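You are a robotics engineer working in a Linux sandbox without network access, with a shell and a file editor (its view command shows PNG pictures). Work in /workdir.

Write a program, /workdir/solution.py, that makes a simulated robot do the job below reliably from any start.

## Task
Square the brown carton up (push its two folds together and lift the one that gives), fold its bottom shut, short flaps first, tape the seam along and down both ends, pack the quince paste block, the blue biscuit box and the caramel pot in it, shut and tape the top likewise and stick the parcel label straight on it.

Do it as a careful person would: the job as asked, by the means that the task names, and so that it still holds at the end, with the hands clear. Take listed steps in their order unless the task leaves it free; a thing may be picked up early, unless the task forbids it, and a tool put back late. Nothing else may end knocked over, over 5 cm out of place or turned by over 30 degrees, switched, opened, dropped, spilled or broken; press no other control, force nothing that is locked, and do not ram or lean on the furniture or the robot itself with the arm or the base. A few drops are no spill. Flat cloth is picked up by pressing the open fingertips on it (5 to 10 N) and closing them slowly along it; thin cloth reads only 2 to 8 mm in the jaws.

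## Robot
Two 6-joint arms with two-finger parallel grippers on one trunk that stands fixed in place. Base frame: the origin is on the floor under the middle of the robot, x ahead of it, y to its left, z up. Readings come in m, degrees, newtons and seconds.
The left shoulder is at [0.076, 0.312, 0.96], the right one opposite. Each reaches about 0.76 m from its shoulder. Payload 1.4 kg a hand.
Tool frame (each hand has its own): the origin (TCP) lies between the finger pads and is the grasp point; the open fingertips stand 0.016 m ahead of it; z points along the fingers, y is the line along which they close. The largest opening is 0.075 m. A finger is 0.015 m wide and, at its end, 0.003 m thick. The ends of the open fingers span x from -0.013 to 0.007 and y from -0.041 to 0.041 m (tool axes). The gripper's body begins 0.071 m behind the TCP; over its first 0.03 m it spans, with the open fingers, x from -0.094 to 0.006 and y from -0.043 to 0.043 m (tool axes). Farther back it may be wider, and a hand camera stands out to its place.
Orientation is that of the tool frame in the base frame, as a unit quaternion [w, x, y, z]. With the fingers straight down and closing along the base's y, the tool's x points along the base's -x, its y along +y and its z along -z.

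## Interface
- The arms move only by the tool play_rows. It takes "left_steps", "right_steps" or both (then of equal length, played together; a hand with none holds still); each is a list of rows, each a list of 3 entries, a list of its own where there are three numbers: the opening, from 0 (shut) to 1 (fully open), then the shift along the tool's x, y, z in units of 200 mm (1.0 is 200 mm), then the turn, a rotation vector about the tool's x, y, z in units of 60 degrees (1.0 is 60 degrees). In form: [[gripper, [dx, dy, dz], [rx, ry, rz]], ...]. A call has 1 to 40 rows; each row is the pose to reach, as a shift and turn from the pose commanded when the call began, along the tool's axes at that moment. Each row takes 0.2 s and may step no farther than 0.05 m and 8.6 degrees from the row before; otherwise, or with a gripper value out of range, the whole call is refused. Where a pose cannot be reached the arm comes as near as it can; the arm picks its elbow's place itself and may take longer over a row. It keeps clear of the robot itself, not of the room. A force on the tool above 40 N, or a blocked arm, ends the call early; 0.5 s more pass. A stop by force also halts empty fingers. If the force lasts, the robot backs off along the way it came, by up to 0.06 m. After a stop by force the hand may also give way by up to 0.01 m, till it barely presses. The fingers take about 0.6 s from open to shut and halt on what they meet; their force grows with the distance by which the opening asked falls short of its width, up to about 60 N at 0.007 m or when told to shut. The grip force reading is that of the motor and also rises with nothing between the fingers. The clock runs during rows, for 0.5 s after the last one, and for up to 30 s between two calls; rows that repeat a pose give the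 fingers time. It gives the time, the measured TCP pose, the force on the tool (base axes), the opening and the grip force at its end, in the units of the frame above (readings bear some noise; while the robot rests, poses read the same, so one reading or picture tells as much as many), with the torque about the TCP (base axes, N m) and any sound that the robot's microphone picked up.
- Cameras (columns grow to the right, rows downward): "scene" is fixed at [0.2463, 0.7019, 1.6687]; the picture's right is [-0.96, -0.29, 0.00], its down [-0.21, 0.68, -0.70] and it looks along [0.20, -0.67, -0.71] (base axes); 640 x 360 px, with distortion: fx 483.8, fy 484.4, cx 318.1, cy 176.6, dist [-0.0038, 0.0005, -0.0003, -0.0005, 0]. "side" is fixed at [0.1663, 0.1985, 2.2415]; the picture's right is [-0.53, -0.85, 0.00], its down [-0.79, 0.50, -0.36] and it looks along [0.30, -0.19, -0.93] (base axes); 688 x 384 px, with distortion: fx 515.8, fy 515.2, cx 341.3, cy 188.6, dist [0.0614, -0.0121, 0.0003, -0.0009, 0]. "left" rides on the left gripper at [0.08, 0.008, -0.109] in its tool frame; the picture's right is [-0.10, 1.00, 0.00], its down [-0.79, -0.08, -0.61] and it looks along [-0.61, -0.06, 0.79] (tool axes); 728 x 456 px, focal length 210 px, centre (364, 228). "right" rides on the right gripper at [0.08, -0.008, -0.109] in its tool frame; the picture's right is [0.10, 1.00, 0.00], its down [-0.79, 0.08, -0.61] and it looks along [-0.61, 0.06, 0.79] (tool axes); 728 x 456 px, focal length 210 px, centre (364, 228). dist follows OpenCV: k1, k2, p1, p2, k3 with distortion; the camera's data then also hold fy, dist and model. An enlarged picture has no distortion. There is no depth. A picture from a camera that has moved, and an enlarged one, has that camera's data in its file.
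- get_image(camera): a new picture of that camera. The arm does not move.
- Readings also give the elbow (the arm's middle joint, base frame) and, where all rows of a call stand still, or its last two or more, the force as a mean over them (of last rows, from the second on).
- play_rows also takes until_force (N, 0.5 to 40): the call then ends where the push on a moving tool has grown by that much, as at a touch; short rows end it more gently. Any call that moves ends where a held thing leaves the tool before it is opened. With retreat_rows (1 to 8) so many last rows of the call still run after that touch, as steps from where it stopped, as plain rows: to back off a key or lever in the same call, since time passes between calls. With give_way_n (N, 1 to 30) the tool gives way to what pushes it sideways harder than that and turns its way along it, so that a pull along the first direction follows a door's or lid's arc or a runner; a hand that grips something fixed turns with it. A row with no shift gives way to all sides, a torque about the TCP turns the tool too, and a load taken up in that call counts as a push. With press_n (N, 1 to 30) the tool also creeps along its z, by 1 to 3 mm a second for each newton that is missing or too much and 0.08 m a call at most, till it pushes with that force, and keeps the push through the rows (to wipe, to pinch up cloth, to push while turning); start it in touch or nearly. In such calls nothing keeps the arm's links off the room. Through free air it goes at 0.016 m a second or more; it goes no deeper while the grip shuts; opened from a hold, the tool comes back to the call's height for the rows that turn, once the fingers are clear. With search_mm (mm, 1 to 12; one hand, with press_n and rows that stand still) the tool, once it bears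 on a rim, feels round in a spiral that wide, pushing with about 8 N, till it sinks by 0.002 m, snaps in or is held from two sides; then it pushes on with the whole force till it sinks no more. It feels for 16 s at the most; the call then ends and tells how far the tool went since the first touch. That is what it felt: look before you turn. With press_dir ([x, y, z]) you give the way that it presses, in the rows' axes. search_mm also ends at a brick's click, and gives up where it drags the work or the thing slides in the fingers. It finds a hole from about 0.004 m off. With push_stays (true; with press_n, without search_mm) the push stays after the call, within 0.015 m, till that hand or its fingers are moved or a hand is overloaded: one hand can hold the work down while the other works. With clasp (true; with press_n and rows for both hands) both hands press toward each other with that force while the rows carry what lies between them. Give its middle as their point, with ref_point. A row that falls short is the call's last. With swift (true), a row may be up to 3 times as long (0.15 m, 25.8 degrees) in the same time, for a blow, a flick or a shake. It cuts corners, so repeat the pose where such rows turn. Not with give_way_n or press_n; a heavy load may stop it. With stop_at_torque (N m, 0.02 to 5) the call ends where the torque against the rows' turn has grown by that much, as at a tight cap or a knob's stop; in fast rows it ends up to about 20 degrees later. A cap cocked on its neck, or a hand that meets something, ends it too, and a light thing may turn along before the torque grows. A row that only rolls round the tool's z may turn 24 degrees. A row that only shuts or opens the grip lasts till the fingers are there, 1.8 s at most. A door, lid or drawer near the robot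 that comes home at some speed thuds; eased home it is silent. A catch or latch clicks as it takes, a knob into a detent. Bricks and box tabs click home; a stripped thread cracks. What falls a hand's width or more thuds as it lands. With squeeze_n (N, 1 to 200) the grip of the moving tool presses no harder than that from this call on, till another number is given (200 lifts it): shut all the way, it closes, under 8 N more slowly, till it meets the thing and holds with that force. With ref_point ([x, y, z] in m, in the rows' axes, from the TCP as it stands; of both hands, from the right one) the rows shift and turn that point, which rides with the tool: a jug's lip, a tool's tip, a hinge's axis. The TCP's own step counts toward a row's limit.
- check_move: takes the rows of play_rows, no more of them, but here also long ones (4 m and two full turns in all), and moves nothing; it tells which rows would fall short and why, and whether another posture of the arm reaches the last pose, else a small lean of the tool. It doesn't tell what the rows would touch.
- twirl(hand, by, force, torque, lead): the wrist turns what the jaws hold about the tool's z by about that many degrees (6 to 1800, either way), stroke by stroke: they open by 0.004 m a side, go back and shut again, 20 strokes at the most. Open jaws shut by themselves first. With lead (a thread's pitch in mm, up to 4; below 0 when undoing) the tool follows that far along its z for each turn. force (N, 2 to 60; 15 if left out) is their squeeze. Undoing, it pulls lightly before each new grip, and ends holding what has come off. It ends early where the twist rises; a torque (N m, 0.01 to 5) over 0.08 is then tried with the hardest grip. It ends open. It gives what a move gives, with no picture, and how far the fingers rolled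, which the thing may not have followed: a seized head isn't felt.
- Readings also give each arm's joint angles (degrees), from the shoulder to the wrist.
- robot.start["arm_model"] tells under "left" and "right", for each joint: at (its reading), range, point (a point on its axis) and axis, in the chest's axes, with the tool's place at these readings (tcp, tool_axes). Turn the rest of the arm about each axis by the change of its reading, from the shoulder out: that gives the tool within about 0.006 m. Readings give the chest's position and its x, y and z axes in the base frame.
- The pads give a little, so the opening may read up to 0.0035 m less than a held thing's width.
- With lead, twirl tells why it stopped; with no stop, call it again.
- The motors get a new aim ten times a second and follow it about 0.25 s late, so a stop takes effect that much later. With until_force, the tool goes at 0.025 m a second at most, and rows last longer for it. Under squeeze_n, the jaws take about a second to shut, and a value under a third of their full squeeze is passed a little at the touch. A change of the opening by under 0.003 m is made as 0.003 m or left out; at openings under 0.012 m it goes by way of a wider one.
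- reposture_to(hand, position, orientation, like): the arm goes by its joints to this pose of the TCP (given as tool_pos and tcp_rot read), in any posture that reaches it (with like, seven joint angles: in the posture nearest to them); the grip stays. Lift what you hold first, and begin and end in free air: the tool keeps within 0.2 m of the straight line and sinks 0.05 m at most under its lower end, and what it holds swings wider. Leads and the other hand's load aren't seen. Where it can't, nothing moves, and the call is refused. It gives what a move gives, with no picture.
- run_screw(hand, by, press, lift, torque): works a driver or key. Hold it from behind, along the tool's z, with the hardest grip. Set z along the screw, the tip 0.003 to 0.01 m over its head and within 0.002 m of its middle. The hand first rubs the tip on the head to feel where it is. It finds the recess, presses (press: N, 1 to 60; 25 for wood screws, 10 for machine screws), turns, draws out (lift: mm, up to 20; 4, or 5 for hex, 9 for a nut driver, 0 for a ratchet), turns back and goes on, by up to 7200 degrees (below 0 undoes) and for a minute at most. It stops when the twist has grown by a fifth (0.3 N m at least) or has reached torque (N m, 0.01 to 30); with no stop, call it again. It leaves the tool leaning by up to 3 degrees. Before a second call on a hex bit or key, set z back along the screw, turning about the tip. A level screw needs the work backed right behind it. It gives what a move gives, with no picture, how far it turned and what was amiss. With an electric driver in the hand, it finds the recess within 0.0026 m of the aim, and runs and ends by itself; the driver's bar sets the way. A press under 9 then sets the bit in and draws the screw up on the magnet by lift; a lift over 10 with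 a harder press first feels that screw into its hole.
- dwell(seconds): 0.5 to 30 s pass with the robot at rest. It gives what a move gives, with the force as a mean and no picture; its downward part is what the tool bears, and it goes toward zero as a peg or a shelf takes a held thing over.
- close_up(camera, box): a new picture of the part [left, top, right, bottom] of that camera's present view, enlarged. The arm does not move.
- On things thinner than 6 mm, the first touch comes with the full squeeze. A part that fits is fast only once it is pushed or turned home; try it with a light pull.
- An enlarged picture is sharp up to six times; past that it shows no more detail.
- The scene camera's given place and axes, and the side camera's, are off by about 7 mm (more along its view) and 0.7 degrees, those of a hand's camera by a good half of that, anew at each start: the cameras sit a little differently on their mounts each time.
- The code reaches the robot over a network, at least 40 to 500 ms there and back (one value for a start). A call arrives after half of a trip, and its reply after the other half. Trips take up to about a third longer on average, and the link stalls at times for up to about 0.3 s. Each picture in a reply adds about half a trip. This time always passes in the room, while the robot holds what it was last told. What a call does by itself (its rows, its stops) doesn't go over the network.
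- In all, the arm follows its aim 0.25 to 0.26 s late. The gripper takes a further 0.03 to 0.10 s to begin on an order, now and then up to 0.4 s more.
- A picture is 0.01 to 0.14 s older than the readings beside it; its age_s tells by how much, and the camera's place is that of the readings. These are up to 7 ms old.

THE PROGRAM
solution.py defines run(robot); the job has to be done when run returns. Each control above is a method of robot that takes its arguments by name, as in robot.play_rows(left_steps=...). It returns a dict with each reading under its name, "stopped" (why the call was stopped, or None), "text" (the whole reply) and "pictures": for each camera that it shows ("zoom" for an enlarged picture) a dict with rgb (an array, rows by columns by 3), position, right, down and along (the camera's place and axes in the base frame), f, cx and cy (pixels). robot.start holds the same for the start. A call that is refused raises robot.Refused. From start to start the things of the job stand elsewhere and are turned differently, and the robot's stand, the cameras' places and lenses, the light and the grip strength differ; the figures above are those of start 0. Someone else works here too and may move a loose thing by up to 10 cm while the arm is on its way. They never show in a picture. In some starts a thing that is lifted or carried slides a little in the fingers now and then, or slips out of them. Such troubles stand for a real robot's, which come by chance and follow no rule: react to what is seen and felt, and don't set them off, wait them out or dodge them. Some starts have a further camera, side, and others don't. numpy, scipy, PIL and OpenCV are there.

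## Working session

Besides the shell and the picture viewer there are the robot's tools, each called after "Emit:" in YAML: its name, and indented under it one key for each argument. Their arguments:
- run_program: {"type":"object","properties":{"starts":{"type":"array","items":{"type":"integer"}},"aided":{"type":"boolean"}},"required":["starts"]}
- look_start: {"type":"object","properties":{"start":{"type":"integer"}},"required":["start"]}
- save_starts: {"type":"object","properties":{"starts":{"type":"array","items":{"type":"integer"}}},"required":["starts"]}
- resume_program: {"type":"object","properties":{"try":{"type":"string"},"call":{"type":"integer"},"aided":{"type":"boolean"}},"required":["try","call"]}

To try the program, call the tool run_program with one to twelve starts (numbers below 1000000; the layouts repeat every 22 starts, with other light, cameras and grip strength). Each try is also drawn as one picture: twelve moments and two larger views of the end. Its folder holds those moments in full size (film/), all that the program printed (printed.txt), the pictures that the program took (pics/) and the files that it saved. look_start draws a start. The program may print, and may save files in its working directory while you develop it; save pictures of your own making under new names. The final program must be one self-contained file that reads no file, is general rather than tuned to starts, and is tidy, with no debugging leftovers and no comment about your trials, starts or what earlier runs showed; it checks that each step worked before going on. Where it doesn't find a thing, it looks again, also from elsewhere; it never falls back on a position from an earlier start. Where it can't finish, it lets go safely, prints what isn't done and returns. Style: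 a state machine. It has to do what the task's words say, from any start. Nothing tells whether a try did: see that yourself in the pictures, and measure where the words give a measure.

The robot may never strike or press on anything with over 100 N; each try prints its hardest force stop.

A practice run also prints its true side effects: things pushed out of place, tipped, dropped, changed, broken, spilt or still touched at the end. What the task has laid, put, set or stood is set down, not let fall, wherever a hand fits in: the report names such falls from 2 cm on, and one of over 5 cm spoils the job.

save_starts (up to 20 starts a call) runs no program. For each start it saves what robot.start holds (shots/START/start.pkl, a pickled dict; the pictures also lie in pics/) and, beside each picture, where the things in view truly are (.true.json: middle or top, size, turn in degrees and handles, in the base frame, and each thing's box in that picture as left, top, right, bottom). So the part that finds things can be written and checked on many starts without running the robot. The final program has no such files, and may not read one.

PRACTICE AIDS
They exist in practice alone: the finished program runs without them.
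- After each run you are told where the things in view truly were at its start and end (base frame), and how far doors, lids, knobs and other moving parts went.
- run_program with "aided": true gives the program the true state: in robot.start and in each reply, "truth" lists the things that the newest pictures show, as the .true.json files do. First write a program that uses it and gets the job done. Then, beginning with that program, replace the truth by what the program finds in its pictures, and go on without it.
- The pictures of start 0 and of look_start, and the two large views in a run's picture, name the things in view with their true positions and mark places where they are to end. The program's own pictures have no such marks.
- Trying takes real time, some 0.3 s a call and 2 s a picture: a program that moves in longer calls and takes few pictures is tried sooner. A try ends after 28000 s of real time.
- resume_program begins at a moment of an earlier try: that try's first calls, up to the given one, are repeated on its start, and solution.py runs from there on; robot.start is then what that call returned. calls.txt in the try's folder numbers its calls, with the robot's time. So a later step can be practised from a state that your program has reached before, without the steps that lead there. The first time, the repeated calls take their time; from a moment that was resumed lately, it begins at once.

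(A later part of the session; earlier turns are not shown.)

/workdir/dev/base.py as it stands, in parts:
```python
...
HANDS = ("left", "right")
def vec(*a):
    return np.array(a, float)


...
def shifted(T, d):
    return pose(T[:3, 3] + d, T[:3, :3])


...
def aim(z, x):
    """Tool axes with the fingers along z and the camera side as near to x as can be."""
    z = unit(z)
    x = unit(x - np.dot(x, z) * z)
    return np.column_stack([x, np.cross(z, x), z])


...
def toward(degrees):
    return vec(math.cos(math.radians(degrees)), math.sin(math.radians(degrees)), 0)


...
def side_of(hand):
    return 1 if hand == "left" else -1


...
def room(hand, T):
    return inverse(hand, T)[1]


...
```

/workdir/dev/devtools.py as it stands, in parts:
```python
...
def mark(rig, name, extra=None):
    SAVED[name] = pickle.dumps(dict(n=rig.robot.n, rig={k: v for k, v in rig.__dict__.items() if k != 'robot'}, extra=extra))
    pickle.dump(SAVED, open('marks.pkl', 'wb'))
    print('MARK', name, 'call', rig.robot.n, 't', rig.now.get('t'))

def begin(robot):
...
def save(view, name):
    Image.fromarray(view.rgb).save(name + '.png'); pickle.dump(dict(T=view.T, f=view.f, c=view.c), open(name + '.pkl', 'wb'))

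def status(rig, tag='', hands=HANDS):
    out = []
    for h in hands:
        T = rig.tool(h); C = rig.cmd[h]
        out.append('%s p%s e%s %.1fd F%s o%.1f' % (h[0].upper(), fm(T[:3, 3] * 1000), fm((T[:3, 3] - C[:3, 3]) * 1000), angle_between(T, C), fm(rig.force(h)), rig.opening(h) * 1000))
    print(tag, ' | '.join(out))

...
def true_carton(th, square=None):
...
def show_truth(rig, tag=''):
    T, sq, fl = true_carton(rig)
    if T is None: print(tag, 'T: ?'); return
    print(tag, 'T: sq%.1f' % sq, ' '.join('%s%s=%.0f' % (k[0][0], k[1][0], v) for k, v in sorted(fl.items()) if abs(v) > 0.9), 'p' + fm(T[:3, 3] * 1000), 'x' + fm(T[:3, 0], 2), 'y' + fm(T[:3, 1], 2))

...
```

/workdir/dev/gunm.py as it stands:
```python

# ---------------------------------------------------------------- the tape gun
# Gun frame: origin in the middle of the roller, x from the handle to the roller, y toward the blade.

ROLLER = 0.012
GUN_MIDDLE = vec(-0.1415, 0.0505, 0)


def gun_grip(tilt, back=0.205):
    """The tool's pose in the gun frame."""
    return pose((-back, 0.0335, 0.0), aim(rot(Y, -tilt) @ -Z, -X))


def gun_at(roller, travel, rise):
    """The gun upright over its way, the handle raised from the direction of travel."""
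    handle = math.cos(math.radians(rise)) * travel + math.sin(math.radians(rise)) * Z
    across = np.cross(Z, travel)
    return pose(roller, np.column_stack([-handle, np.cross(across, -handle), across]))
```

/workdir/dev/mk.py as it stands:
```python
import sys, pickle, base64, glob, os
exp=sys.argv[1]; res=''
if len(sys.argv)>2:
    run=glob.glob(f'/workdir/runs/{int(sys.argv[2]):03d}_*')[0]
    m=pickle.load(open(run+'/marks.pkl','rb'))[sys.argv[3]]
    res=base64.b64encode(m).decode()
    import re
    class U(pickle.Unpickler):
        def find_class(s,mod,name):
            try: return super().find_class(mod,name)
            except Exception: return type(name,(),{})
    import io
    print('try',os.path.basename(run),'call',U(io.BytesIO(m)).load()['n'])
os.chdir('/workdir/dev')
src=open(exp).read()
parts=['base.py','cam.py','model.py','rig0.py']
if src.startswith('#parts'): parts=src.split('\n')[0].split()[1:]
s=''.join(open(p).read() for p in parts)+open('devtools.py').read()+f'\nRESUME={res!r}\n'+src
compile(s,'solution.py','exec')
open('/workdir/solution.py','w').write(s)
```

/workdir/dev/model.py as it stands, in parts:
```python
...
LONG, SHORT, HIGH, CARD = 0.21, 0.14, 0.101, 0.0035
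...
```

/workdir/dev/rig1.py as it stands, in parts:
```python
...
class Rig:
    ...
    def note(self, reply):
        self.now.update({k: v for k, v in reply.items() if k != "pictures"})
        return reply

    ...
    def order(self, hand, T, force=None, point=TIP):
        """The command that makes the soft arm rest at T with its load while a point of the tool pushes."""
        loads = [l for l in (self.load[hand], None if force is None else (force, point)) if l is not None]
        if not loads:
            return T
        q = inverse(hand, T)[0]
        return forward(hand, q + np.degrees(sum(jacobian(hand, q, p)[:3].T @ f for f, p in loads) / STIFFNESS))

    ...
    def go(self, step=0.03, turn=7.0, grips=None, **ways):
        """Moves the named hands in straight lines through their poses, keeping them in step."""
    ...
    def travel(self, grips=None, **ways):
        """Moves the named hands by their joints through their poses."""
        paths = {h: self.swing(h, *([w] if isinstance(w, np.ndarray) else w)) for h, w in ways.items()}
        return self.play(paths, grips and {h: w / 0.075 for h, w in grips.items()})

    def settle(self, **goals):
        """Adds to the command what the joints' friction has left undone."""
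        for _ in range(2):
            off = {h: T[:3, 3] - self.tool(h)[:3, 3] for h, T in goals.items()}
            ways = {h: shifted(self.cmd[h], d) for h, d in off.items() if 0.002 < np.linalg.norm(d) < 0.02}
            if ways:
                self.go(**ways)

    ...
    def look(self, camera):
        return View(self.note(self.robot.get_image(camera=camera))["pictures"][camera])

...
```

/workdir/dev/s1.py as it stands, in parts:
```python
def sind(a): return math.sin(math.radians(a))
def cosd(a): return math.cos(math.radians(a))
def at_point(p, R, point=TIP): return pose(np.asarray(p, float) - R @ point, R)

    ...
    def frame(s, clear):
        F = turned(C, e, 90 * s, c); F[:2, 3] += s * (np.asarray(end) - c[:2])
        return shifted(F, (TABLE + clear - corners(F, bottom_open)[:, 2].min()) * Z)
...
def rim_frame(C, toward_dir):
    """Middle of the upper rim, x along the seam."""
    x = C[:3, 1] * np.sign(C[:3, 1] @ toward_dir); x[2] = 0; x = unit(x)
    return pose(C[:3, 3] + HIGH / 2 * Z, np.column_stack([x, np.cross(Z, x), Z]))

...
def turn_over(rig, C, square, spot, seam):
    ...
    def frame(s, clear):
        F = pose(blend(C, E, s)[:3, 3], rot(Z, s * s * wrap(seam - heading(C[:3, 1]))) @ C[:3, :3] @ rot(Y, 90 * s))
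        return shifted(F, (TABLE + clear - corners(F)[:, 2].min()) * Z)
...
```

```bash
cd /workdir/dev && cat rig1.py s1.py s2.py devtools.py clear.py
```

```text
# ---------------------------------------------------------------- moving the arms

TIP = vec(0, 0, 0.016)


class Rig:
    """Both arms, moved by poses in the base frame."""

    def __init__(self, robot):
        self.robot = robot
        self.now = {}
        self.note(robot.start)
        self.cmd = {h: self.tool(h) for h in HANDS}
        self.grip = {h: min(1.0, self.now[h + "_opening"] / 0.075) for h in HANDS}
        self.load = {h: None for h in HANDS}

    def note(self, reply):
        self.now.update({k: v for k, v in reply.items() if k != "pictures"})
        return reply

    def joints(self, hand):
        return np.delete(self.now[hand + "_joint angles"], 2)

    def tool(self, hand):
        return pose(self.now[hand + "_tool_pos"], forward(hand, self.joints(hand))[:3, :3])

    def force(self, hand):
        return np.array(self.now[hand + "_wrist_force"], float)

    def opening(self, hand):
        return self.now[hand + "_opening"]

    def order(self, hand, T, force=None, point=TIP):
        """The command that makes the soft arm rest at T with its load while a point of the tool pushes."""
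        loads = [l for l in (self.load[hand], None if force is None else (force, point)) if l is not None]
        if not loads:
            return T
        q = inverse(hand, T)[0]
        return forward(hand, q + np.degrees(sum(jacobian(hand, q, p)[:3].T @ f for f, p in loads) / STIFFNESS))

    def play(self, paths, grips=None, carrying=False, **options):
        """Plays one pose a row for each hand; returns why it was stopped, or None."""
        count = max(len(p) for p in paths.values())
        paths = {h: list(p) + [p[-1]] * (count - len(p)) for h, p in paths.items()}
        self.grip.update(grips or {})
        while count:
            rows = {h + "_steps": [self.row(h, T) for T in path[:40]] for h, path in paths.items()}
            reply = self.note(self.robot.play_rows(**rows, **options))
            stop, done = reply["stopped"], min(count, 40)
            short = [h for h in paths if any(k.startswith(h + " hand out of reach") for k in reply)]
            row = re.search(r"(?:stopped in|arm can:) row (\d+)", reply["text"])
            done = int(row.group(1)) if row else done
            for h, path in paths.items():
                self.cmd[h] = self.tool(h) if stop or h in short else path[done - 1]
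            if short:
                return "out of reach"
            if stop and (carrying or "left the tool" not in reply["text"] or not row):
                return stop
            rest = {h: path[min(done, count - 1):] for h, path in paths.items()}
            if done == count and not stop:
                break
            lead = self.between({h: self.cmd[h] for h in paths}, {h: path[0] for h, path in rest.items()}, 0.045, 8.0)
            paths = {h: lead[h] + rest[h][1:] for h in paths}
            count = len(paths[h])
        return None

    def row(self, hand, T):
        D = inv(self.cmd[hand]) @ T
        return [float(self.grip[hand]), (D[:3, 3] / 0.2).tolist(), (rotvec(D[:3, :3]) / math.radians(60)).tolist()]

    @staticmethod
    def between(at, to, step, turn):
        size = max(max(np.linalg.norm(to[h][:3, 3] - at[h][:3, 3]) / step, angle_between(at[h], to[h]) / turn) for h in at)
        n = max(1, math.ceil(size))
        return {h: [blend(at[h], to[h], (k + 1) / n) for k in range(n)] for h in at}

    def go(self, step=0.03, turn=7.0, grips=None, **ways):
        """Moves the named hands in straight lines through their poses, keeping them in step."""
        options = {k: ways.pop(k) for k in list(ways) if k not in HANDS}
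        ways = {h: [w] if isinstance(w, np.ndarray) else list(w) for h, w in ways.items()}
        paths, at = {h: [] for h in ways}, {h: self.cmd[h] for h in ways}
        for i in range(max(map(len, ways.values()))):
            to = {h: w[min(i, len(w) - 1)] for h, w in ways.items()}
            for h, part in self.between(at, to, step, turn).items():
                paths[h] += part
            at = to
        return self.play(paths, grips and {h: w / 0.075 for h, w in grips.items()}, **options)

    def swing(self, hand, *targets, step=0.04, turn=7.5):
        path, a = [], inverse(hand, self.cmd[hand])[0]
        for B in targets:
            b = inverse(hand, B)[0]
            fine = [forward(hand, a + (b - a) * s) for s in np.linspace(0, 1, 41)]
            cost = np.cumsum([0] + [max(np.linalg.norm(P[:3, 3] - Q[:3, 3]) / step, angle_between(P, Q) / turn) for P, Q in zip(fine, fine[1:])])
            n = max(1, math.ceil(cost[-1]))
            path += [forward(hand, a + (b - a) * s) for s in np.interp(np.linspace(0, cost[-1], n + 1)[1:], cost, np.linspace(0, 1, 41))]
            a = b
        return path

    def travel(self, grips=None, **ways):
        """Moves the named hands by their joints through their poses."""
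        paths = {h: self.swing(h, *([w] if isinstance(w, np.ndarray) else w)) for h, w in ways.items()}
        return self.play(paths, grips and {h: w / 0.075 for h, w in grips.items()})

    def settle(self, **goals):
        """Adds to the command what the joints' friction has left undone."""
        for _ in range(2):
            off = {h: T[:3, 3] - self.tool(h)[:3, 3] for h, T in goals.items()}
            ways = {h: shifted(self.cmd[h], d) for h, d in off.items() if 0.002 < np.linalg.norm(d) < 0.02}
            if ways:
                self.go(**ways)

    def set_grip(self, rows=1, squeeze=None, **widths):
        options = {"squeeze_n": squeeze} if squeeze else {}
        return self.play({h: [self.cmd[h]] * rows for h in widths}, {h: w / 0.075 for h, w in widths.items()}, **options)

    def look(self, camera):
        return View(self.note(self.robot.get_image(camera=camera))["pictures"][camera])

    def zoom(self, camera, box):
        return View(self.note(self.robot.close_up(camera=camera, box=[float(b) for b in box]))["pictures"]["zoom"])

def sind(a): return math.sin(math.radians(a))
def cosd(a): return math.cos(math.radians(a))
def at_point(p, R, point=TIP): return pose(np.asarray(p, float) - R @ point, R)

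def drag(rig, C, goal):
    ways = {}
    spots = {"left": vec(0, 0.04, -0.06), "right": vec(0, -0.18, -0.06)}
    def hands(F, depth):
        return {h: at_point(apply(F, p) - depth * Z, aim(-Z - 0.25 * side_of(h) * F[:3, 1], -F[:3, 1] * side_of(h) * 0 - F[:3, 0])) for h, p in spots.items()}
    rig.travel(grips={"left": 0, "right": 0}, **hands(C, -0.06))
    rig.go(step=0.015, **hands(C, 0.0))
    seq = [hands(blend(C, goal, s), 0.0) for s in np.linspace(0, 1, 6)]
    rig.go(step=0.01, **{h: [rig.order(h, w[h], -6 * Z) for w in seq] for h in HANDS})
    rig.go(**hands(goal, -0.06))

def v_pose(C,a,half=0.028,lean=None):
    ey=C[:3,1]; ax=C[:3,0]
    hinge=apply(C,(0,-0.105,-0.07)); up=-cosd(a)*ey+sind(a)*Z
    lean=(180-a)/2 if lean is None else lean
    R=aim(sind(lean)*ey-cosd(lean)*Z,-ax)
    if a>=80:
        return pose(hinge+0.14*up+R[:,2]*((half*cosd(a/2)-0.0035)/sind(a/2)-0.016),R)
    return at_point(hinge+0.105*up-0.0035*(sind(a)*ey+cosd(a)*Z),R,vec(0,-half,0.016))

def open_up(rig, C):
    ax, ey = C[:3, 0], C[:3, 1]
    lf = apply(C, (0, 0.105, 0)); lf[2] = TABLE; rf = lf - 0.35 * ey
    RL = aim(-sind(36) * ey - cosd(36) * Z, -ax); RR = aim(sind(36) * ey - cosd(36) * Z, -ax)
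    pl = vec(0, 0.003, 0.016); pr = vec(0, -0.009, 0.016)
    L = at_point(lf + 0.003 * ey, RL, pl); R = at_point(rf - 0.010 * ey, RR, pr)
    rig.travel(left=shifted(L, 0.02 * ey + 0.05 * Z), right=shifted(R, -0.02 * ey + 0.05 * Z), grips={'left': 0, 'right': 0.012})
    rig.go(step=0.015, left=shifted(L, 0.02 * ey - 0.008 * Z), right=shifted(R, -0.02 * ey - 0.008 * Z))
    rig.go(step=0.006, left=shifted(L, -0.012 * ey - 0.012 * Z), right=shifted(R, 0.012 * ey - 0.012 * Z))
    L = rig.tool('left'); R = rig.tool('right'); status(rig, 'touch')
    seq = ((8, 0.0), (9, 0.002), (14, 0.008), (14, 0.016), (14, 0.026), (12, 0.04), (8, 0.06), (5, 0.08), (4, 0.10))
    rig.go(step=0.006, left=[rig.order('left', L, -F * ey - 4 * Z) for F, dz in seq],
           right=[rig.order('right', shifted(R, dz * Z + (0.14 - math.sqrt(0.14 ** 2 - dz ** 2)) * ey), F * ey + 0.5 * Z) for F, dz in seq])
    status(rig, 'lifted'); show_truth(rig)
    return L, R

def square_up(rig, L, R):
    C = true_carton(rig)[0]; ey = C[:3, 1]
    def on_arc(a): return shifted(R, 0.135 * (sind(a) * Z + (1 - cosd(a)) * ey))
    rig.go(step=0.01, left=rig.order('left', L, -4 * ey - 4 * Z), right=[rig.order('right', on_arc(a), 3 * (sind(a) * ey + cosd(a) * Z)) for a in (55, 65, 75, 85)])
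    show_truth(rig, '85')
    rig.go(step=0.01, right=[on_arc(a) for a in (70, 55, 40, 25)] + [shifted(on_arc(25), -0.04 * ey)])
    show_truth(rig, 'rest'); C = true_carton(rig)[0]; w = wall(rig)
    P = v_pose(C, w, lean=45)
    rig.go(right=shifted(P, -0.06 * ey), grips={'right': 0.056})
    rig.go(step=0.012, right=[shifted(P, -0.02 * ey)] + [rig.order('right', v_pose(C, a, lean=45), 4 * (sind(a) * ey + cosd(a) * Z)) for a in (45, 60, 75, 88)])
    show_truth(rig, '88')
    rig.go(step=0.01, right=rig.order('right', v_pose(C, 95), -15 * Z + 3 * ey)); status(rig, 'v'); show_truth(rig)
    mark(rig, 'v')

def over_bend(rig):
    rig.look('side'); C = true_carton(rig)[0]; ey = C[:3, 1]; ax = C[:3, 0]
    rig.go(left=[shifted(rig.tool('left'), 0.02 * ey + 0.02 * Z), shifted(rig.tool('left'), 0.1 * ey + 0.15 * Z)]); show_truth(rig, 'left off')
    def on_top(a):
        lean = np.interp(a, (95, 135), (35, 8))
        p = apply(C, (0, -0.105, -0.07)) + 0.14 * (-cosd(a) * ey + sind(a) * Z) + 0.032 * ey + 0.0035 * Z
        return at_point(p, aim(sind(lean) * ey - cosd(lean) * Z, -ax), vec(0, 0.0375, 0.016))
    def press(a): return rig.order('right', on_top(a), -np.interp(a, (95, 110, 140), (15, 11, 6)) * Z + np.interp(a, (95, 110), (3, 0)) * ey)
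    for top in (138,):
        rig.go(step=0.01, right=[press(a) for a in np.linspace(100, top, 6)], grips={'right': 0.075}); status(rig, 'top', ['right']); rig.note(rig.robot.dwell(seconds=20)); show_truth(rig)
        rig.go(step=0.01, right=[rig.order('right', on_top(a), -3 * Z) for a in np.linspace(top - 8, 92, 6)]); show_truth(rig, 'back')
        rig.go(right=shifted(on_top(92), 0.05 * Z)); show_truth(rig, 'free')
    mark(rig, 'tube')

def corners(C, bottom_open=True):
    lo = -HIGH / 2 - (FLAP if bottom_open else 0.004)
    return apply(C, [(x, y * (LONG / 2 + CARD), z * (SHORT / 2 + CARD)) for x in (lo, HIGH / 2 + FLAP) for y in (-1, 1) for z in (-1, 1)])

def quarter_turn(rig, C, e, half, end, bottom_open=True, tau=35):
    c = C[:3, 3]; ahead = np.cross(e, Z); n = (ahead - Z) / math.sqrt(2)
    def hands(F, gap):
        out = {}
        for h in HANDS:
            inward = -side_of(h) * e
            R = aim(inward * cosd(tau) + n * sind(tau), n * cosd(tau) - inward * sind(tau))
            out[h] = F @ inv(C) @ at_point(c - inward * (half + gap), R, vec(-0.008, 0, 0.016))
        return out
    def frame(s, clear):
        F = turned(C, e, 90 * s, c); F[:2, 3] += s * (np.asarray(end) - c[:2])
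        return shifted(F, (TABLE + clear - corners(F, bottom_open)[:, 2].min()) * Z)
    A = hands(C, 0.03)
    print('room', [[round(room(h, hands(frame(s, 0.015), 0)[h])) for s in (0, .5, 1)] for h in HANDS])
    rig.travel(grips={h: 0.06 for h in HANDS}, **{h: shifted(T, 0.12 * Z + 0.02 * side_of(h) * e) for h, T in A.items()})
    rig.go(**A); rig.go(step=0.01, **hands(C, 0.0))
    def held(F, f=10): return {h: rig.order(h, T, -side_of(h) * f * e + 0.5 * Z) for h, T in hands(F, 0).items()}
    rig.go(step=0.01, **held(C)); status(rig, 'clasp'); show_truth(rig)
    seq = [held(frame(s, 0.02)) for s in np.linspace(0, 1, 10)]
    rig.go(step=0.015, turn=5, **{h: [w[h] for w in seq] for h in HANDS}); status(rig, 'turned'); rig.look('side'); show_truth(rig)
    F = frame(1, -0.004)
    rig.go(step=0.008, **held(F)); show_truth(rig, 'down')
    rig.go(step=0.01, **hands(F, 0.0)); rig.go(step=0.015, **hands(F, 0.04)); show_truth(rig, 'free')
    rig.go(**{h: shifted(T, 0.06 * Z) for h, T in hands(F, 0.05).items()})

def rim_frame(C, toward_dir):
    """Middle of the upper rim, x along the seam."""
    x = C[:3, 1] * np.sign(C[:3, 1] @ toward_dir); x[2] = 0; x = unit(x)
    return pose(C[:3, 3] + HIGH / 2 * Z, np.column_stack([x, np.cross(Z, x), Z]))

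def fold_short(rig, W, top=138):
    e = W[:3, 0]; ahead = np.cross(e, Z)
    def at(h, a, off=0.0):
        out = side_of(h) * e; rho = np.interp(a, (40, 135), (0.05, 0.038))
        p = W[:3, 3] + out * (LONG / 2 + CARD / 2) - 0.004 * Z + rho * (cosd(a) * Z - sind(a) * out) + (0.005 + off) * (cosd(a) * out + sind(a) * Z) - 0.022 * ahead
        lean = np.interp(a, (0, 135), (28, 18))
        return at_point(p, aim(-Z - out * sind(lean) / cosd(lean) + 0.18 * ahead, -ahead))
    print('room', [[round(room(h, at(h, a))) for a in (0, 60, 135)] for h in HANDS])
    rig.travel(grips={h: 0 for h in HANDS}, **{h: at(h, 0, 0.04) for h in HANDS})
    rig.go(step=0.01, **{h: [rig.order(h, at(h, a), -min(a / 60, 1) * 2.5 * (cosd(a) * side_of(h) * e + sind(a) * Z)) for a in np.linspace(0, 90, 7)] for h in HANDS}); status(rig, '90'); show_truth(rig)
    rig.go(step=0.01, **{h: [rig.order(h, at(h, a), -2.5 * (cosd(a) * side_of(h) * e + sind(a) * Z)) for a in np.linspace(100, top, 4)] for h in HANDS}); status(rig, 'top'); show_truth(rig)
    save(rig.look('side'), 'short')
    rig.go(step=0.01, **{h: [at(h, a) for a in np.linspace(top - 10, 75, 5)] + [at(h, 80, 0.06)] for h in HANDS}); show_truth(rig, 'free')

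def turn_over(rig, C, square, spot, seam):
    hinge = flap_frame('back', 'bottom', 0, square)[0]
    middle = vec(0, hinge[1] / 2, 0)
    z = toward(30); G = pose(hinge - 0.035 * X + 0.01 * Y, aim(z, np.cross(z, Z)))
    def hand(F, bend): return F @ turned(G, Y, bend, hinge)
    E = pose((*spot, 0.86), rot(Z, seam - 90) @ rot(Y, 90)) @ pose(-middle)
    def frame(s, clear):
        F = pose(blend(C, E, s)[:3, 3], rot(Z, s * s * wrap(seam - heading(C[:3, 1]))) @ C[:3, :3] @ rot(Y, 90 * s))
        return shifted(F, (TABLE + clear - corners(F)[:, 2].min()) * Z)
    def bend(s): return max(18 - 90 * s, -12 * cosd(90 * s) + 11 * sind(90 * s))
    print('room', [round(room('right', hand(frame(s, 0.02), bend(s)))) for s in np.linspace(0, 1, 11)])
    P = hand(C, 18); A = shifted(P, -0.012 * Z)
    rig.travel(right=[shifted(A @ pose(-0.09 * Z), 0.12 * Z), A @ pose(-0.085 * Z)], grips={'right': 0.045})
    rig.go(step=0.015, right=A); rig.settle(right=A); status(rig, 'at', ['right']); save(rig.look('right'), 'pinch')
    rig.set_grip(rows=2, squeeze=15, right=0); rig.go(right=P); status(rig, 'pinched', ['right']); show_truth(rig)
    for part in (np.linspace(0.1, 0.5, 5), np.linspace(0.6, 1, 5)):
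        rig.go(step=0.02, turn=6, right=[hand(frame(s, 0.025), bend(s)) for s in part]); rig.look('side'); show_truth(rig)
    rig.go(step=0.008, right=[hand(frame(1, 0.005), 11), hand(frame(1, -0.003), 3)]); status(rig, 'down', ['right']); show_truth(rig)
    rig.set_grip(right=0.03, rows=2); rig.go(right=rig.cmd['right'] @ pose(-0.08 * Z)); show_truth(rig, 'free')

def lean_axes(along, across, spin):
    return aim(vec(math.tan(math.radians(along)), math.tan(math.radians(across)), -1), toward(spin))

def on_flap(out, reach, a, rho, off=0.0):
    """A point over an upper flap's outer face, and that face's normal, in the rim frame."""
    normal = cosd(a) * out + sind(a) * Z
    hinge = out * (reach / 2 + CARD / 2) - (0.004 if reach == LONG else 0) * Z
    return hinge + rho * (cosd(a) * Z - sind(a) * out) + (0.004 + off) * normal, normal

def fold_short(rig, W, top=125, hold=10):
    def at(h, a, off=0.0, force=0.0):
        if h == 'left': R = lean_axes(29, -27, 101); out = -X; y = 0.008; pt = TIP
        else: R = lean_axes(20 - 14 * a / 128, 7, -112); out = X; y = -0.03; pt = vec(0, 0.021 * np.sign(R[0, 1]), 0.016)
        p, n = on_flap(out, LONG, a, np.interp(a, (40, 128), (0.05, 0.042)), off)
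        return rig.order(h, W @ at_point(p + y * Y, R, pt), -force * W[:3, :3] @ n, pt)
    A = {h: at(h, 0, 0.012) for h in HANDS}
    rig.travel(grips={'left': 0, 'right': 0.04}, **{h: shifted(T, 0.07 * Z) for h, T in A.items()})
    rig.go(step=0.015, **A); rig.settle(**A); status(rig, 'at'); show_truth(rig)
    for part in (np.linspace(0, 45, 4), np.linspace(60, 90, 3), np.linspace(100, top, 3)):
        rig.go(step=0.008, **{h: [at(h, a, 0, min(a / 50, 1) * 2.5) for a in part] for h in HANDS}); status(rig, str(part[-1])); rig.look('side'); show_truth(rig)
    save(rig.look('left'), 'short_l'); save(rig.look('right'), 'short_r')
    rig.note(rig.robot.dwell(seconds=hold))
    rig.go(step=0.01, **{h: [at(h, a) for a in np.linspace(top - 10, 70, 5)] + [shifted(at(h, 70), 0.07 * Z)] for h in HANDS}); rig.look('side'); show_truth(rig, 'free')
    rig.note(rig.robot.dwell(seconds=10)); show_truth(rig, 'later')

# ---------------------------------------------------------------- DEV ONLY
import pickle, base64, copy, traceback, time
from PIL import Image
np.set_printoptions(precision=4, suppress=True, linewidth=200)


class Spy:
    def __init__(self, robot, n):
        self._r = robot; self.n = n; self.start = robot.start; self.Refused = robot.Refused; self.verbose = False; self.last = None
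    def __getattr__(self, name):
        f = getattr(self._r, name)
        def g(**k):
            r = f(**k); self.n += 1; self.last = r
            extra = [l for l in r['text'].split('\n') if not any(l.startswith(p) for p in ('t:', 'left_', 'right_', 'chest', 'taken', 'left joints allow', 'right joints allow', 'stops so far')) and 'times; it has' not in l]
            if extra and name != 'check_move': print('   [call %d %s]' % (self.n, name), ' | '.join(extra)[:260])
            return r
        return g


SAVED = {}
def mark(rig, name, extra=None):
    SAVED[name] = pickle.dumps(dict(n=rig.robot.n, rig={k: v for k, v in rig.__dict__.items() if k != 'robot'}, extra=extra))
    pickle.dump(SAVED, open('marks.pkl', 'wb'))
    print('MARK', name, 'call', rig.robot.n, 't', rig.now.get('t'))

def begin(robot):
    st = pickle.loads(base64.b64decode(RESUME)) if RESUME else None
    rig = Rig.__new__(Rig)
    spy = Spy(robot, st['n'] if st else 0)
    if st:
        rig.__dict__.update(st['rig']); rig.robot = spy
    else:
        rig.__init__(spy)
    return rig, (st['extra'] if st else None)

def save(view, name):
    Image.fromarray(view.rgb).save(name + '.png'); pickle.dump(dict(T=view.T, f=view.f, c=view.c), open(name + '.pkl', 'wb'))

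def status(rig, tag='', hands=HANDS):
    out = []
    for h in hands:
        T = rig.tool(h); C = rig.cmd[h]
        out.append('%s p%s e%s %.1fd F%s o%.1f' % (h[0].upper(), fm(T[:3, 3] * 1000), fm((T[:3, 3] - C[:3, 3]) * 1000), angle_between(T, C), fm(rig.force(h)), rig.opening(h) * 1000))
    print(tag, ' | '.join(out))

def fm(v, d=0):
    return '(' + ','.join(('%.' + str(d) + 'f') % a for a in v) + ')'

def zoom_at(rig, camera, p, half, name=None):
    if camera in HANDS:
        v = rig.__dict__.setdefault('_hv', {}).get(camera)
        if v is None:
            w = rig.look(camera); v = rig._hv[camera] = (inv(rig.tool(camera)) @ w.T, w.f, w.c, w.rgb.shape)
        T = rig.tool(camera) @ v[0]
    else:
        v = rig.__dict__.setdefault('_hv', {}).get(camera)
        if v is None:
            w = rig.look(camera); v = rig._hv[camera] = (w.T, w.f, w.c, w.rgb.shape)
        T = v[0]
    q = apply(inv(T), p); uv = q[:2] / q[2] * v[1] + v[2]; r = half / q[2] * v[1][0]
    H, W = v[3][:2]
    box = [max(0, uv[0] - r * W / H), max(0, uv[1] - r), min(W, uv[0] + r * W / H), min(H, uv[1] + r)]
    z = rig.zoom(camera, box)
    if name: save(z, name)
    return z

def truth(rig):
    return {t['name']: t for t in rig.now.get('truth') or []}

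def true_carton(th, square=None):
    if not isinstance(th, dict): th = truth(th)
    for n in ('left', 'right', 'back'):
        t = th.get(f'brown carton {n} wall')
        if t: square = t['now'] if n != 'back' else 180 - t['now']
    if square is None: square = 90
    A, B, fl = [], [], {}
    for n, t in th.items():
        w = n.split()
        if n == 'brown carton': A.append(vec(0, 0, -0.07175)); B.append(t['centre'])
        elif n.endswith('wall'):
            m, _, o, _ = wall_frame(w[2], square); A.append(m + o * CARD / 2); B.append(t['centre'])
        elif n.endswith('flap'):
            h, _, d, _, _ = flap_frame(w[2], w[3], t['now'], square); A += [h, h + d * FLAP / 2]; B += [t['pivot'], t['centre']]; fl[w[2], w[3]] = t['now']
    A, B = np.array(A), np.array(B)
    if len(A) < 3: return None, square, fl
    R = Rotation.align_vectors(B - B.mean(0), A - A.mean(0))[0].as_matrix()
    T = pose(B.mean(0) - R @ A.mean(0), R)
    true_carton.res = np.abs(apply(T, A) - B).max()
    return T, square, fl

def show_truth(rig, tag=''):
    T, sq, fl = true_carton(rig)
    if T is None: print(tag, 'T: ?'); return
    print(tag, 'T: sq%.1f' % sq, ' '.join('%s%s=%.0f' % (k[0][0], k[1][0], v) for k, v in sorted(fl.items()) if abs(v) > 0.9), 'p' + fm(T[:3, 3] * 1000), 'x' + fm(T[:3, 0], 2), 'y' + fm(T[:3, 1], 2))

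def view_pose(hand, target, direction, dist, floor=0.80):
    best = None
    for roll in range(0, 360, 10):
        for off in (0, 10, 20, 28):
            for sw in (-30, -15, 0, 15, 30):
                d = rot(X, sw) @ rot(Y, -off) @ Z
                d0 = unit(direction)
                A = aim(d0, rot(d0, roll) @ unit(np.cross(d0, vec(0.3, 0.5, 0.2))))
                R = A @ aim(d, X).T
                T = pose(vec(*target) - d0 * dist - R @ vec(0.08, 0, -0.109), R)
                low = min(apply(T, p)[2] for p in [(0, .045, .016), (0, -.045, .016), (-.094, .045, -.07), (-.094, -.045, -.07), (0.1, 0, -0.11)])
                s = min(room(hand, T), 15) - abs(sw) * 0.1 - max(0, floor - low) * 2000
                if best is None or s > best[0]: best = (s, T)
    return best

LOG = []
def log(rig, tag=''):
    LOG.append(dict(tag=tag, cmd=copy.deepcopy(rig.cmd), now={k: v for k, v in rig.now.items() if k != 'text'}))
    pickle.dump(LOG, open('log.pkl', 'wb'))
def tip(p, R): return pose(vec(*p) - R @ vec(0.003, 0, 0.016), R)
def wall(rig):
    th=truth(rig)
    for n in ('left','right'):
        if f'brown carton {n} wall' in th: return th[f'brown carton {n} wall']['now']
    return 180-th['brown carton back wall']['now']
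def true_gun(rig):
    t=truth(rig).get('red tape gun')
    if not t: return None
    return t
def show_gun(rig,G,tag=''):
    t=true_gun(rig)
    if not t: print(tag,'gun ?'); return
    S=inv(rig.tool('right')@inv(G))
    print(tag,'gun c',fm(1000*(apply(S,t['centre'])-GUN_MIDDLE)),'h',fm(1000*(apply(S,t['handles'][0])-GUN_MIDDLE-vec(-0.0934,-0.017,0))),'tilt',t['tilt'])

# ---------------------------------------------------------------- clearance


def hand_balls(opening):
    """The gripper and its camera as balls (x, y, z, radius) in the tool frame."""
    balls = []
    for z in (0.013, 0.005, -0.006, -0.02, -0.038, -0.06):
        depth = (0.016 - z) / 0.087
        r = 0.002 + 0.009 * depth
        flare = -0.011 - 0.081 * depth
        for x in np.linspace(0.006 - r, flare + r, 2 + int(4 * depth)):
            balls += [(x, s * (opening / 2 + r), z, r) for s in (-1, 1)]
    balls += [(x, y, -0.087, 0.017) for x in np.linspace(-0.08, -0.008, 4) for y in (-0.03, 0, 0.03)]
    balls += [(-0.044, 0, -0.125, 0.034), (-0.044, 0, -0.166, 0.04), (0.08, 0, -0.112, 0.016)]
    balls += [(x, 0, -0.12, 0.007) for x in np.linspace(0, 0.06, 5)]
    return np.array(balls)


def arm_balls(hand, T, opening):
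    """The hand, wrist and forearm as balls in the base frame."""
    shoulder, elbow, joint, wrist, _ = arm_points(hand, inverse(hand, T)[0])
    own = hand_balls(opening)
    motor = unit(np.cross(wrist - joint, np.cross(Z, elbow - shoulder + joint - shoulder)))
    links = [(*(elbow + s * (joint - elbow)), 0.04) for s in np.linspace(0, 1, 6)] + [(*(wrist + 0.05 * motor), 0.036)]
    return np.vstack([np.column_stack([apply(T, own[:, :3]), own[:, 3]]), links])


def gaps(balls, box):
    """Distance of each ball from a box, given as its frame and half sizes."""
    d = np.abs(apply(inv(box[0]), balls[:, :3])) - box[1]
    return np.linalg.norm(np.maximum(d, 0), axis=1) + np.minimum(d.max(1), 0) - balls[:, 3]


def apart(a, b):
    return float((np.linalg.norm(a[:, None, :3] - b[None, :, :3], axis=2) - a[:, None, 3] - b[None, :, 3]).min())
```

```bash
cd /workdir/dev && cat opt.py off.py e10.py e11.py e12.py e7.py; cat ../shots/13/pics/*scene.true.json | head -120; ls ../shots/13/pics ../runs
```

```text
exec(open('/workdir/dev/off.py').read().replace("os.path.dirname(os.path.abspath(__file__))","'/workdir/dev'"))
import functools
TIP=vec(0,0,.016)
for p in ('gunm.py','clear.py'): exec(open('/workdir/dev/'+p).read())
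hand_balls=functools.lru_cache(None)(hand_balls)
def sind(a): return math.sin(math.radians(a))
def cosd(a): return math.cos(math.radians(a))
def at_point(p, R, point=TIP): return pose(np.asarray(p, float) - R @ point, R)
def rot(axis,deg):
    x,y,z=np.asarray(axis,float)/math.sqrt(np.dot(axis,axis)); c,s=cosd(deg),sind(deg); t=1-c
    return np.array([[t*x*x+c,t*x*y-s*z,t*x*z+s*y],[t*x*y+s*z,t*y*y+c,t*y*z-s*x],[t*x*z-s*y,t*y*z+s*x,t*z*z+c]])
OUT={'far':X,'near':-X,'left':Y,'right':-Y}
def flap_box(W,side,a):
    o=OUT[side]; long=side in('left','right'); h=o*((SHORT if long else LONG)/2+CARD/2)-(0 if long else 0.004)*Z
    d=cosd(a)*Z-sind(a)*o; n=cosd(a)*o+sind(a)*Z
    return W@pose(h+d*FLAP/2,np.column_stack([d,np.cross(n,d),n])),vec(FLAP/2,(LONG if long else SHORT)/2-SLOT,CARD/2)
def wall_box(W,side):
    o=OUT[side]; long=side in('left','right')
    return W@pose(o*((SHORT if long else LONG)/2+CARD/2)-HIGH/2*Z,np.column_stack([Z,np.cross(o,Z),o])),vec(HIGH/2,(LONG if long else SHORT)/2,CARD/2)
def search(f,x0,sig,iters=40,pop=30,seed=0):
    rng=np.random.default_rng(seed); m=np.array(x0,float); s=np.array(sig,float); best=(f(m),m.copy())
    for i in range(iters):
        P=m+s*rng.standard_normal((pop,len(m))); v=np.array([f(p) for p in P]); k=np.argsort(-v)[:pop//4]
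        if v[k[0]]>best[0]: best=(v[k[0]],P[k[0]].copy())
        s=0.7*s+0.3*np.sqrt(((P[k]-m)**2).mean(0)); m=P[k].mean(0)
    return best
def lean_axes(along,across,spin):
    """fingers point down, tipped toward +x by along and +y by across; camera toward heading spin"""
    return aim(vec(math.tan(math.radians(along)),math.tan(math.radians(across)),-1),toward(spin))
import os,pickle,json,glob
_d=os.path.dirname(os.path.abspath(__file__))
for p in ['base.py','cam.py','model.py','devtools.py']: exec(open(_d+'/'+p).read())
from PIL import Image
np.set_printoptions(precision=4,suppress=True,linewidth=200)
def start(i): return pickle.load(open(f'/workdir/shots/{i}/start.pkl','rb'))
def true0(i):
    th={}
    for f in glob.glob(f'/workdir/shots/{i}/pics/*.true.json')+glob.glob(f'/workdir/shots/{i%22}/pics/*.true.json')+glob.glob(f'/workdir/shots/{i%22+22}/pics/*.true.json'):
        for t in json.load(open(f))['things']: th.setdefault(t['name'],t)
    return th
def rundir(n): return glob.glob(f'/workdir/runs/{int(n):03d}_*')[0]
def loadv(n,name):
    b=rundir(n)+'/'+name
    v=View.__new__(View); v.__dict__.update(pickle.load(open(b+'.pkl','rb'))); v.rgb=np.array(Image.open(b+'.png').convert('RGB')); return v
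def loadp(path):
    d=json.load(open(path.replace('.png','.json'))); d['rgb']=np.array(Image.open(path).convert('RGB')); return View(d)
def ortho(v,origin,ex,ey,xr,yr,res,grid=0.02):
    """image columns along ex, rows along -ey"""
    xs=np.arange(xr[0],xr[1],res); ys=np.arange(yr[1],yr[0],-res)
    P=np.asarray(origin)+xs[None,:,None]*ex+ys[:,None,None]*ey
    uv=v.project(P).astype('f4'); im=cv2.remap(v.rgb,uv[...,0],uv[...,1],cv2.INTER_LINEAR)
    im=np.clip((im/255.)**0.7*255*1.15,0,255).astype('u1')
    if grid:
        for g in np.arange(math.ceil(xr[0]/grid),xr[1]/grid):
            c=int(round((g*grid-xr[0])/res))
            if c<im.shape[1]: im[::5,c]=(255,255,0); cv2.putText(im,'%d'%round(g*grid*1000),(c+1,10),0,0.35,(255,255,255),1)
        for g in np.arange(math.ceil(yr[0]/grid),yr[1]/grid):
            r=int(round((yr[1]-g*grid)/res))
            if r<im.shape[0]: im[r,::5]=(255,255,0); cv2.putText(im,'%d'%round(g*grid*1000),(1,r-1),0,0.35,(255,255,255),1)
    return im
def put(ims,cols=2,out='/tmp/m.png'):
    h=max(i.shape[0] for i in ims); w=max(i.shape[1] for i in ims)
    W=np.zeros((h*((len(ims)+cols-1)//cols),w*cols,3),'u1')
    for j,i in enumerate(ims): W[(j//cols)*h:(j//cols)*h+i.shape[0],(j%cols)*w:(j%cols)*w+i.shape[1]]=i if i.ndim==3 else i[...,None]
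    Image.fromarray(W).save(out)
#parts base.py cam.py model.py gunm.py rig1.py s1.py
def run(robot):
    rig,_=begin(robot)
    C=true_carton(rig)[0]
    drag(rig,C,pose((0.47,-0.04,C[2,3]))); rig.look('side'); show_truth(rig,'dragged')
    mark(rig,'flat')
    L,R=open_up(rig,true_carton(rig)[0]); mark(rig,'open',(L,R))
    square_up(rig,L,R)
#parts base.py cam.py model.py gunm.py rig1.py s1.py
def run(robot):
    rig,_=begin(robot)
    over_bend(rig)
    rig.look('side'); C,sq,_=true_carton(rig)
    turn_over(rig,C,sq,(0.46,-0.2),-12); mark(rig,'turned')
#parts base.py cam.py model.py gunm.py rig1.py s1.py s2.py
def run(robot):
    rig,_=begin(robot)
    rig.look('side'); C,sq,_=true_carton(rig)
    fold_short(rig,rim_frame(C,X)); mark(rig,'short')
#parts base.py cam.py model.py gunm.py rig0.py
def run(robot):
    rig,_=begin(robot)
    S=pose((0.514,-0.466,0.769),rot(Z,10))@pose(-GUN_MIDDLE); G=gun_grip(28); P=S@G
    D=aim((0,-0.3,-1),-X); L=tip((0.475,0.0,0.735),D)
    rig.play({'right':rig.swing('right',P@pose(-0.08*Z)),'left':rig.swing('left',shifted(L,0.06*Z))},{'right':0.7,'left':0.6})
    rig.move('left',shifted(L,-0.012*Z),step=0.01)
    rig.move('right',P,step=0.015); status(rig,'at')
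    rig.move('right',shifted(P,P[:3,3]-rig.tool('right')[:3,3])); status(rig,'at',['right'])
    rig.set_grip('right',0,3); status(rig,'grip',['right'])
    zoom_at(rig,'scene',vec(0.514,-0.466,0.769),0.15,'a'); show_gun(rig,G)
    f0=rig.force('right')
    rig.move('right',shifted(P,0.05*Z),shifted(P,0.2*Z),step=0.02); status(rig,'lift',['right']); zoom_at(rig,'scene',vec(0.514,-0.466,0.95),0.15,'b'); show_gun(rig,G)
    mark(rig,'lift')
    rig.travel('right',gun_at((0.57,-0.17,0.86),-X,60)@G); status(rig,'up',['right']); save(rig.look('scene'),'c'); show_gun(rig,G); save(rig.look('right'),'d')
    mark(rig,'up')
    names=set(truth(rig))
    for i,(x,z) in enumerate([(0.57,0.77),(0.57,0.755),(0.57,0.74),(0.55,0.74),(0.52,0.74),(0.48,0.74),(0.44,0.74)]):
        rig.move('right',gun_at((x,-0.17,z),-X,60)@G,step=0.01); status(rig,str((x,z)),['right']); print('  roller',fm(1000*(rig.tool('right')@inv(G))[:3,3]))
        if i in (2,4,6): zoom_at(rig,'scene',vec(0.5,-0.17,0.78),0.09,'e%d'%i); show_gun(rig,G); print([t for n,t in truth(rig).items() if 'tape' in n and 'gun' not in n])
    mark(rig,'drawn')
    for e in (80,100,110):
        rig.move('right',gun_at((0.44,-0.17,0.745),-X,e)@G,step=0.02); status(rig,str(e),['right'])
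    zoom_at(rig,'scene',vec(0.5,-0.17,0.78),0.09,'f')
    rig.move('right',gun_at((0.42,-0.17,0.80),-X,100)@G,step=0.02); status(rig,'lifted',['right'])
    zoom_at(rig,'scene',vec(0.5,-0.17,0.78),0.09,'g')
{"time_s": 0.0, "things": [{"name": "brown carton", "centre": [0.475, -0.08, 0.742], "size": [0.21, 0.101, 0.004], "yaw": -90.0, "tilt": 0, "foot_top_z": [0.74, 0.743]}, {"name": "quince paste block", "centre": [0.361, 0.182, 0.758], "size": [0.1, 0.052, 0.036], "yaw": -178.0, "tilt": 0, "foot_top_z": [0.74, 0.776], "box": [216, 116, 245, 141]}, {"name": "brown carton inside", "top": [0.43, -0.08, 0.813], "size": [0.198, 0.128], "yaw": -90.0}, {"name": "blue biscuit box", "centre": [0.61, 0.275, 0.761], "size": [0.11, 0.05, 0.042], "yaw": -114.0, "tilt": 0, "foot_top_z": [0.74, 0.782], "box": [302, 77, 330, 115]}, {"name": "caramel pot", "centre": [0.45, 0.358, 0.764], "size": [0.054, 0.054, 0.048], "yaw": 125.0, "tilt": 0, "foot_top_z": [0.74, 0.788], "box": [240, 72, 261, 98]}, {"name": "parcel label", "centre": [0.665, 0.11, 0.815], "size": [0.076, 0.114, 0.0], "yaw": -90.0, "tilt": 0, "foot_top_z": [0.814, 0.816], "box": [328, 99, 385, 124]}, {"name": "brown carton front bottom flap", "centre": [0.389, -0.08, 0.742], "handles": [[0.361, -0.046, 0.742]], "moves": "turns", "axis": [0.0, 1.0, 0.0], "pivot": [0.424, -0.08, 0.742], "now": 0.0, "shut_open": [90.0, 0.0], "box": [226, 180, 269, 225]}, {"name": "brown carton left bottom flap", "centre": [0.393, -0.045, 0.748], "handles": [[0.365, -0.067, 0.749]], "moves": "turns", "axis": [0.0, -1.0, 0.03], "pivot": [0.428, -0.045, 0.748], "now": 0.0, "shut_open": [90.0, 0.0], "box": [228, 173, 271, 223]}, {"name": "brown carton back bottom flap", "centre": [0.389, -0.22, 0.751], "handles": [[0.361, -0.254, 0.751]], "moves":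 "turns", "axis": [0.0, -1.0, 0.0], "pivot": [0.424, -0.22, 0.751], "now": 0.0, "shut_open": [90.0, 0.0], "box": [233, 219, 289, 316]}, {"name": "brown carton right bottom flap", "centre": [0.393, -0.255, 0.744], "handles": [[0.365, -0.233, 0.743]], "moves": "turns", "axis": [0.0, 1.0, -0.03], "pivot": [0.428, -0.255, 0.744], "now": -0.0, "shut_open": [90.0, 0.0], "box": [250, 308, 289, 317]}, {"name": "brown carton left wall", "centre": [0.475, -0.045, 0.748], "moves": "turns", "axis": [-1.0, 0.0, 0.0], "pivot": [0.475, -0.115, 0.749], "now": 2.0, "shut_open": [90.0, 0.0], "box": [261, 166, 318, 216]}, {"name": "brown carton back wall", "centre": [0.475, -0.22, 0.751], "moves": "turns", "axis": [-1.0, 0.0, 0.0], "pivot": [0.475, -0.325, 0.749], "now": 178.0, "shut_open": [90.0, 0.0], "box": [269, 209, 350, 310]}, {"name": "brown carton right wall", "centre": [0.475, -0.255, 0.744], "moves": "turns", "axis": [-1.0, 0.0, 0.0], "pivot": [0.475, -0.185, 0.743], "now": 2.0, "shut_open": [90.0, 0.0], "box": [292, 298, 348, 310]}, {"name": "brown carton left top flap", "centre": [0.557, -0.045, 0.748], "handles": [[0.585, -0.045, 0.748]], "moves": "turns", "axis": [0.0, 1.0, -0.03], "pivot": [0.522, -0.045, 0.748], "now": 0.0, "shut_open": [90.0, 0.0], "box": [303, 163, 352, 209]}, {"name": "brown carton front top flap", "centre": [0.561, -0.08, 0.742], "handles": [[0.589, -0.08, 0.742]], "moves": "turns", "axis": [0.0, -1.0, 0.0], "pivot": [0.526, -0.08, 0.742], "now": 0.0, "shut_open": [90.0, 0.0], "box": [321, 163, 353, 210]}, {"name": "brown carton back top flap", "centre": [0.561, -0.22, 0.751], "handles": [[0.589, -0.22, 0.751]], "moves": "turns", "axis": [0.0, 1.0, 0.0], "pivot": [0.526, -0.22, 0.751], "now": 0.0, "shut_open": [90.0, 0.0], "box": [321, 204, 389, 296]}]}../runs:
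003_start12
004_start13
005_start13
006_start13
007_start13
008_start13
009_start13
010_start13
011_start13
012_start13
013_start13
014_start13
015_start13
016_start13
017_start13
018_start13
019_start13
020_start13
021_start13

../shots/13/pics:
000_left.json
000_left.png
000_left.true.json
000_right.json
000_right.png
000_right.true.json
000_scene.json
000_scene.png
000_scene.true.json
000_side.json
000_side.png
000_side.true.json
```

View /workdir/start0/pics/000_scene.png

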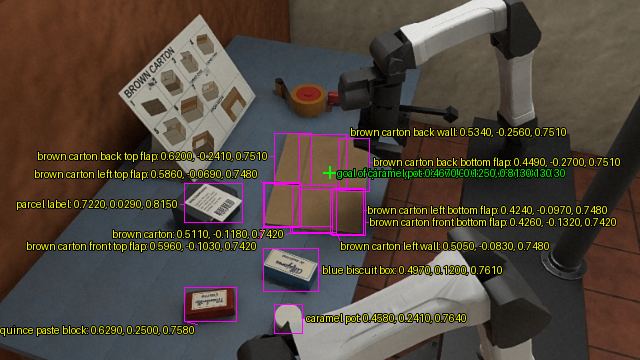

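```bash
cd /workdir/dev && cat > s2.py <<'EOF'

def lean_axes(along, across, spin):
    return aim(vec(math.tan(math.radians(along)), math.tan(math.radians(across)), -1), toward(spin))

def on_flap(out, reach, a, rho, off=0.0):
    """A point over an upper flap's outer face, and that face's normal, in the rim frame."""
    normal = cosd(a) * out + sind(a) * Z
    hinge = out * (reach / 2 + CARD / 2) - (0.004 if reach == LONG else 0) * Z
    return hinge + rho * (cosd(a) * Z - sind(a) * out) + (0.004 + off) * normal, normal

def fold_short(rig, W, top=125, hold=15):
    def at(h, a, off=0.0, force=0.0):
        s = side_of(h)
        R = lean_axes(-s * np.interp(a, (0, 128), (25, 7)), -20, 90 + 16 * s)
        p, n = on_flap(s * X, LONG, a, np.interp(a, (40, 128), (0.05, 0.042)), off)
        return rig.order(h, W @ at_point(p, R), -force * W[:3, :3] @ n)
    A = {h: at(h, 0, 0.015) for h in HANDS}
    print('room', [[round(room(h, at(h, a))) for a in (0, 60, 125)] for h in HANDS])
    rig.travel(grips={'left': 0, 'right': 0}, **{h: shifted(T, 0.07 * Z) for h, T in A.items()})
    rig.go(step=0.015, **A); rig.settle(**A); status(rig, 'at'); show_truth(rig)
    for part in (np.linspace(0, 45, 4), np.linspace(60, 90, 3), np.linspace(100, top, 3)):
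        rig.go(step=0.008, **{h: [at(h, a, 0, min(a / 50, 1) * 2.5) for a in part] for h in HANDS}); status(rig, str(part[-1])); rig.look('side'); show_truth(rig)
    save(rig.look('left'), 'short_l'); save(rig.look('scene'), 'short_s')
    rig.note(rig.robot.dwell(seconds=hold))
    rig.go(step=0.01, **{h: [at(h, a) for a in np.linspace(top - 10, 70, 5)] + [shifted(at(h, 70), 0.07 * Z)] for h in HANDS}); rig.look('side'); show_truth(rig, 'free')
    rig.note(rig.robot.dwell(seconds=10)); show_truth(rig, 'later')
EOF
cat > e13.py <<'EOF'
#parts base.py cam.py model.py gunm.py rig1.py s1.py s2.py
def run(robot):
    rig,_=begin(robot)
    rig.look('side'); C,sq,_=true_carton(rig)
    turn_over(rig,C,sq,(0.44,-0.08),70); mark(rig,'turned')
    rig.look('side'); C,sq,_=true_carton(rig)
    fold_short(rig,rim_frame(C,Y)); mark(rig,'short')
EOF
python3 mk.py e13.py 20 tube
```

```text
try 020_start13 call 20
```

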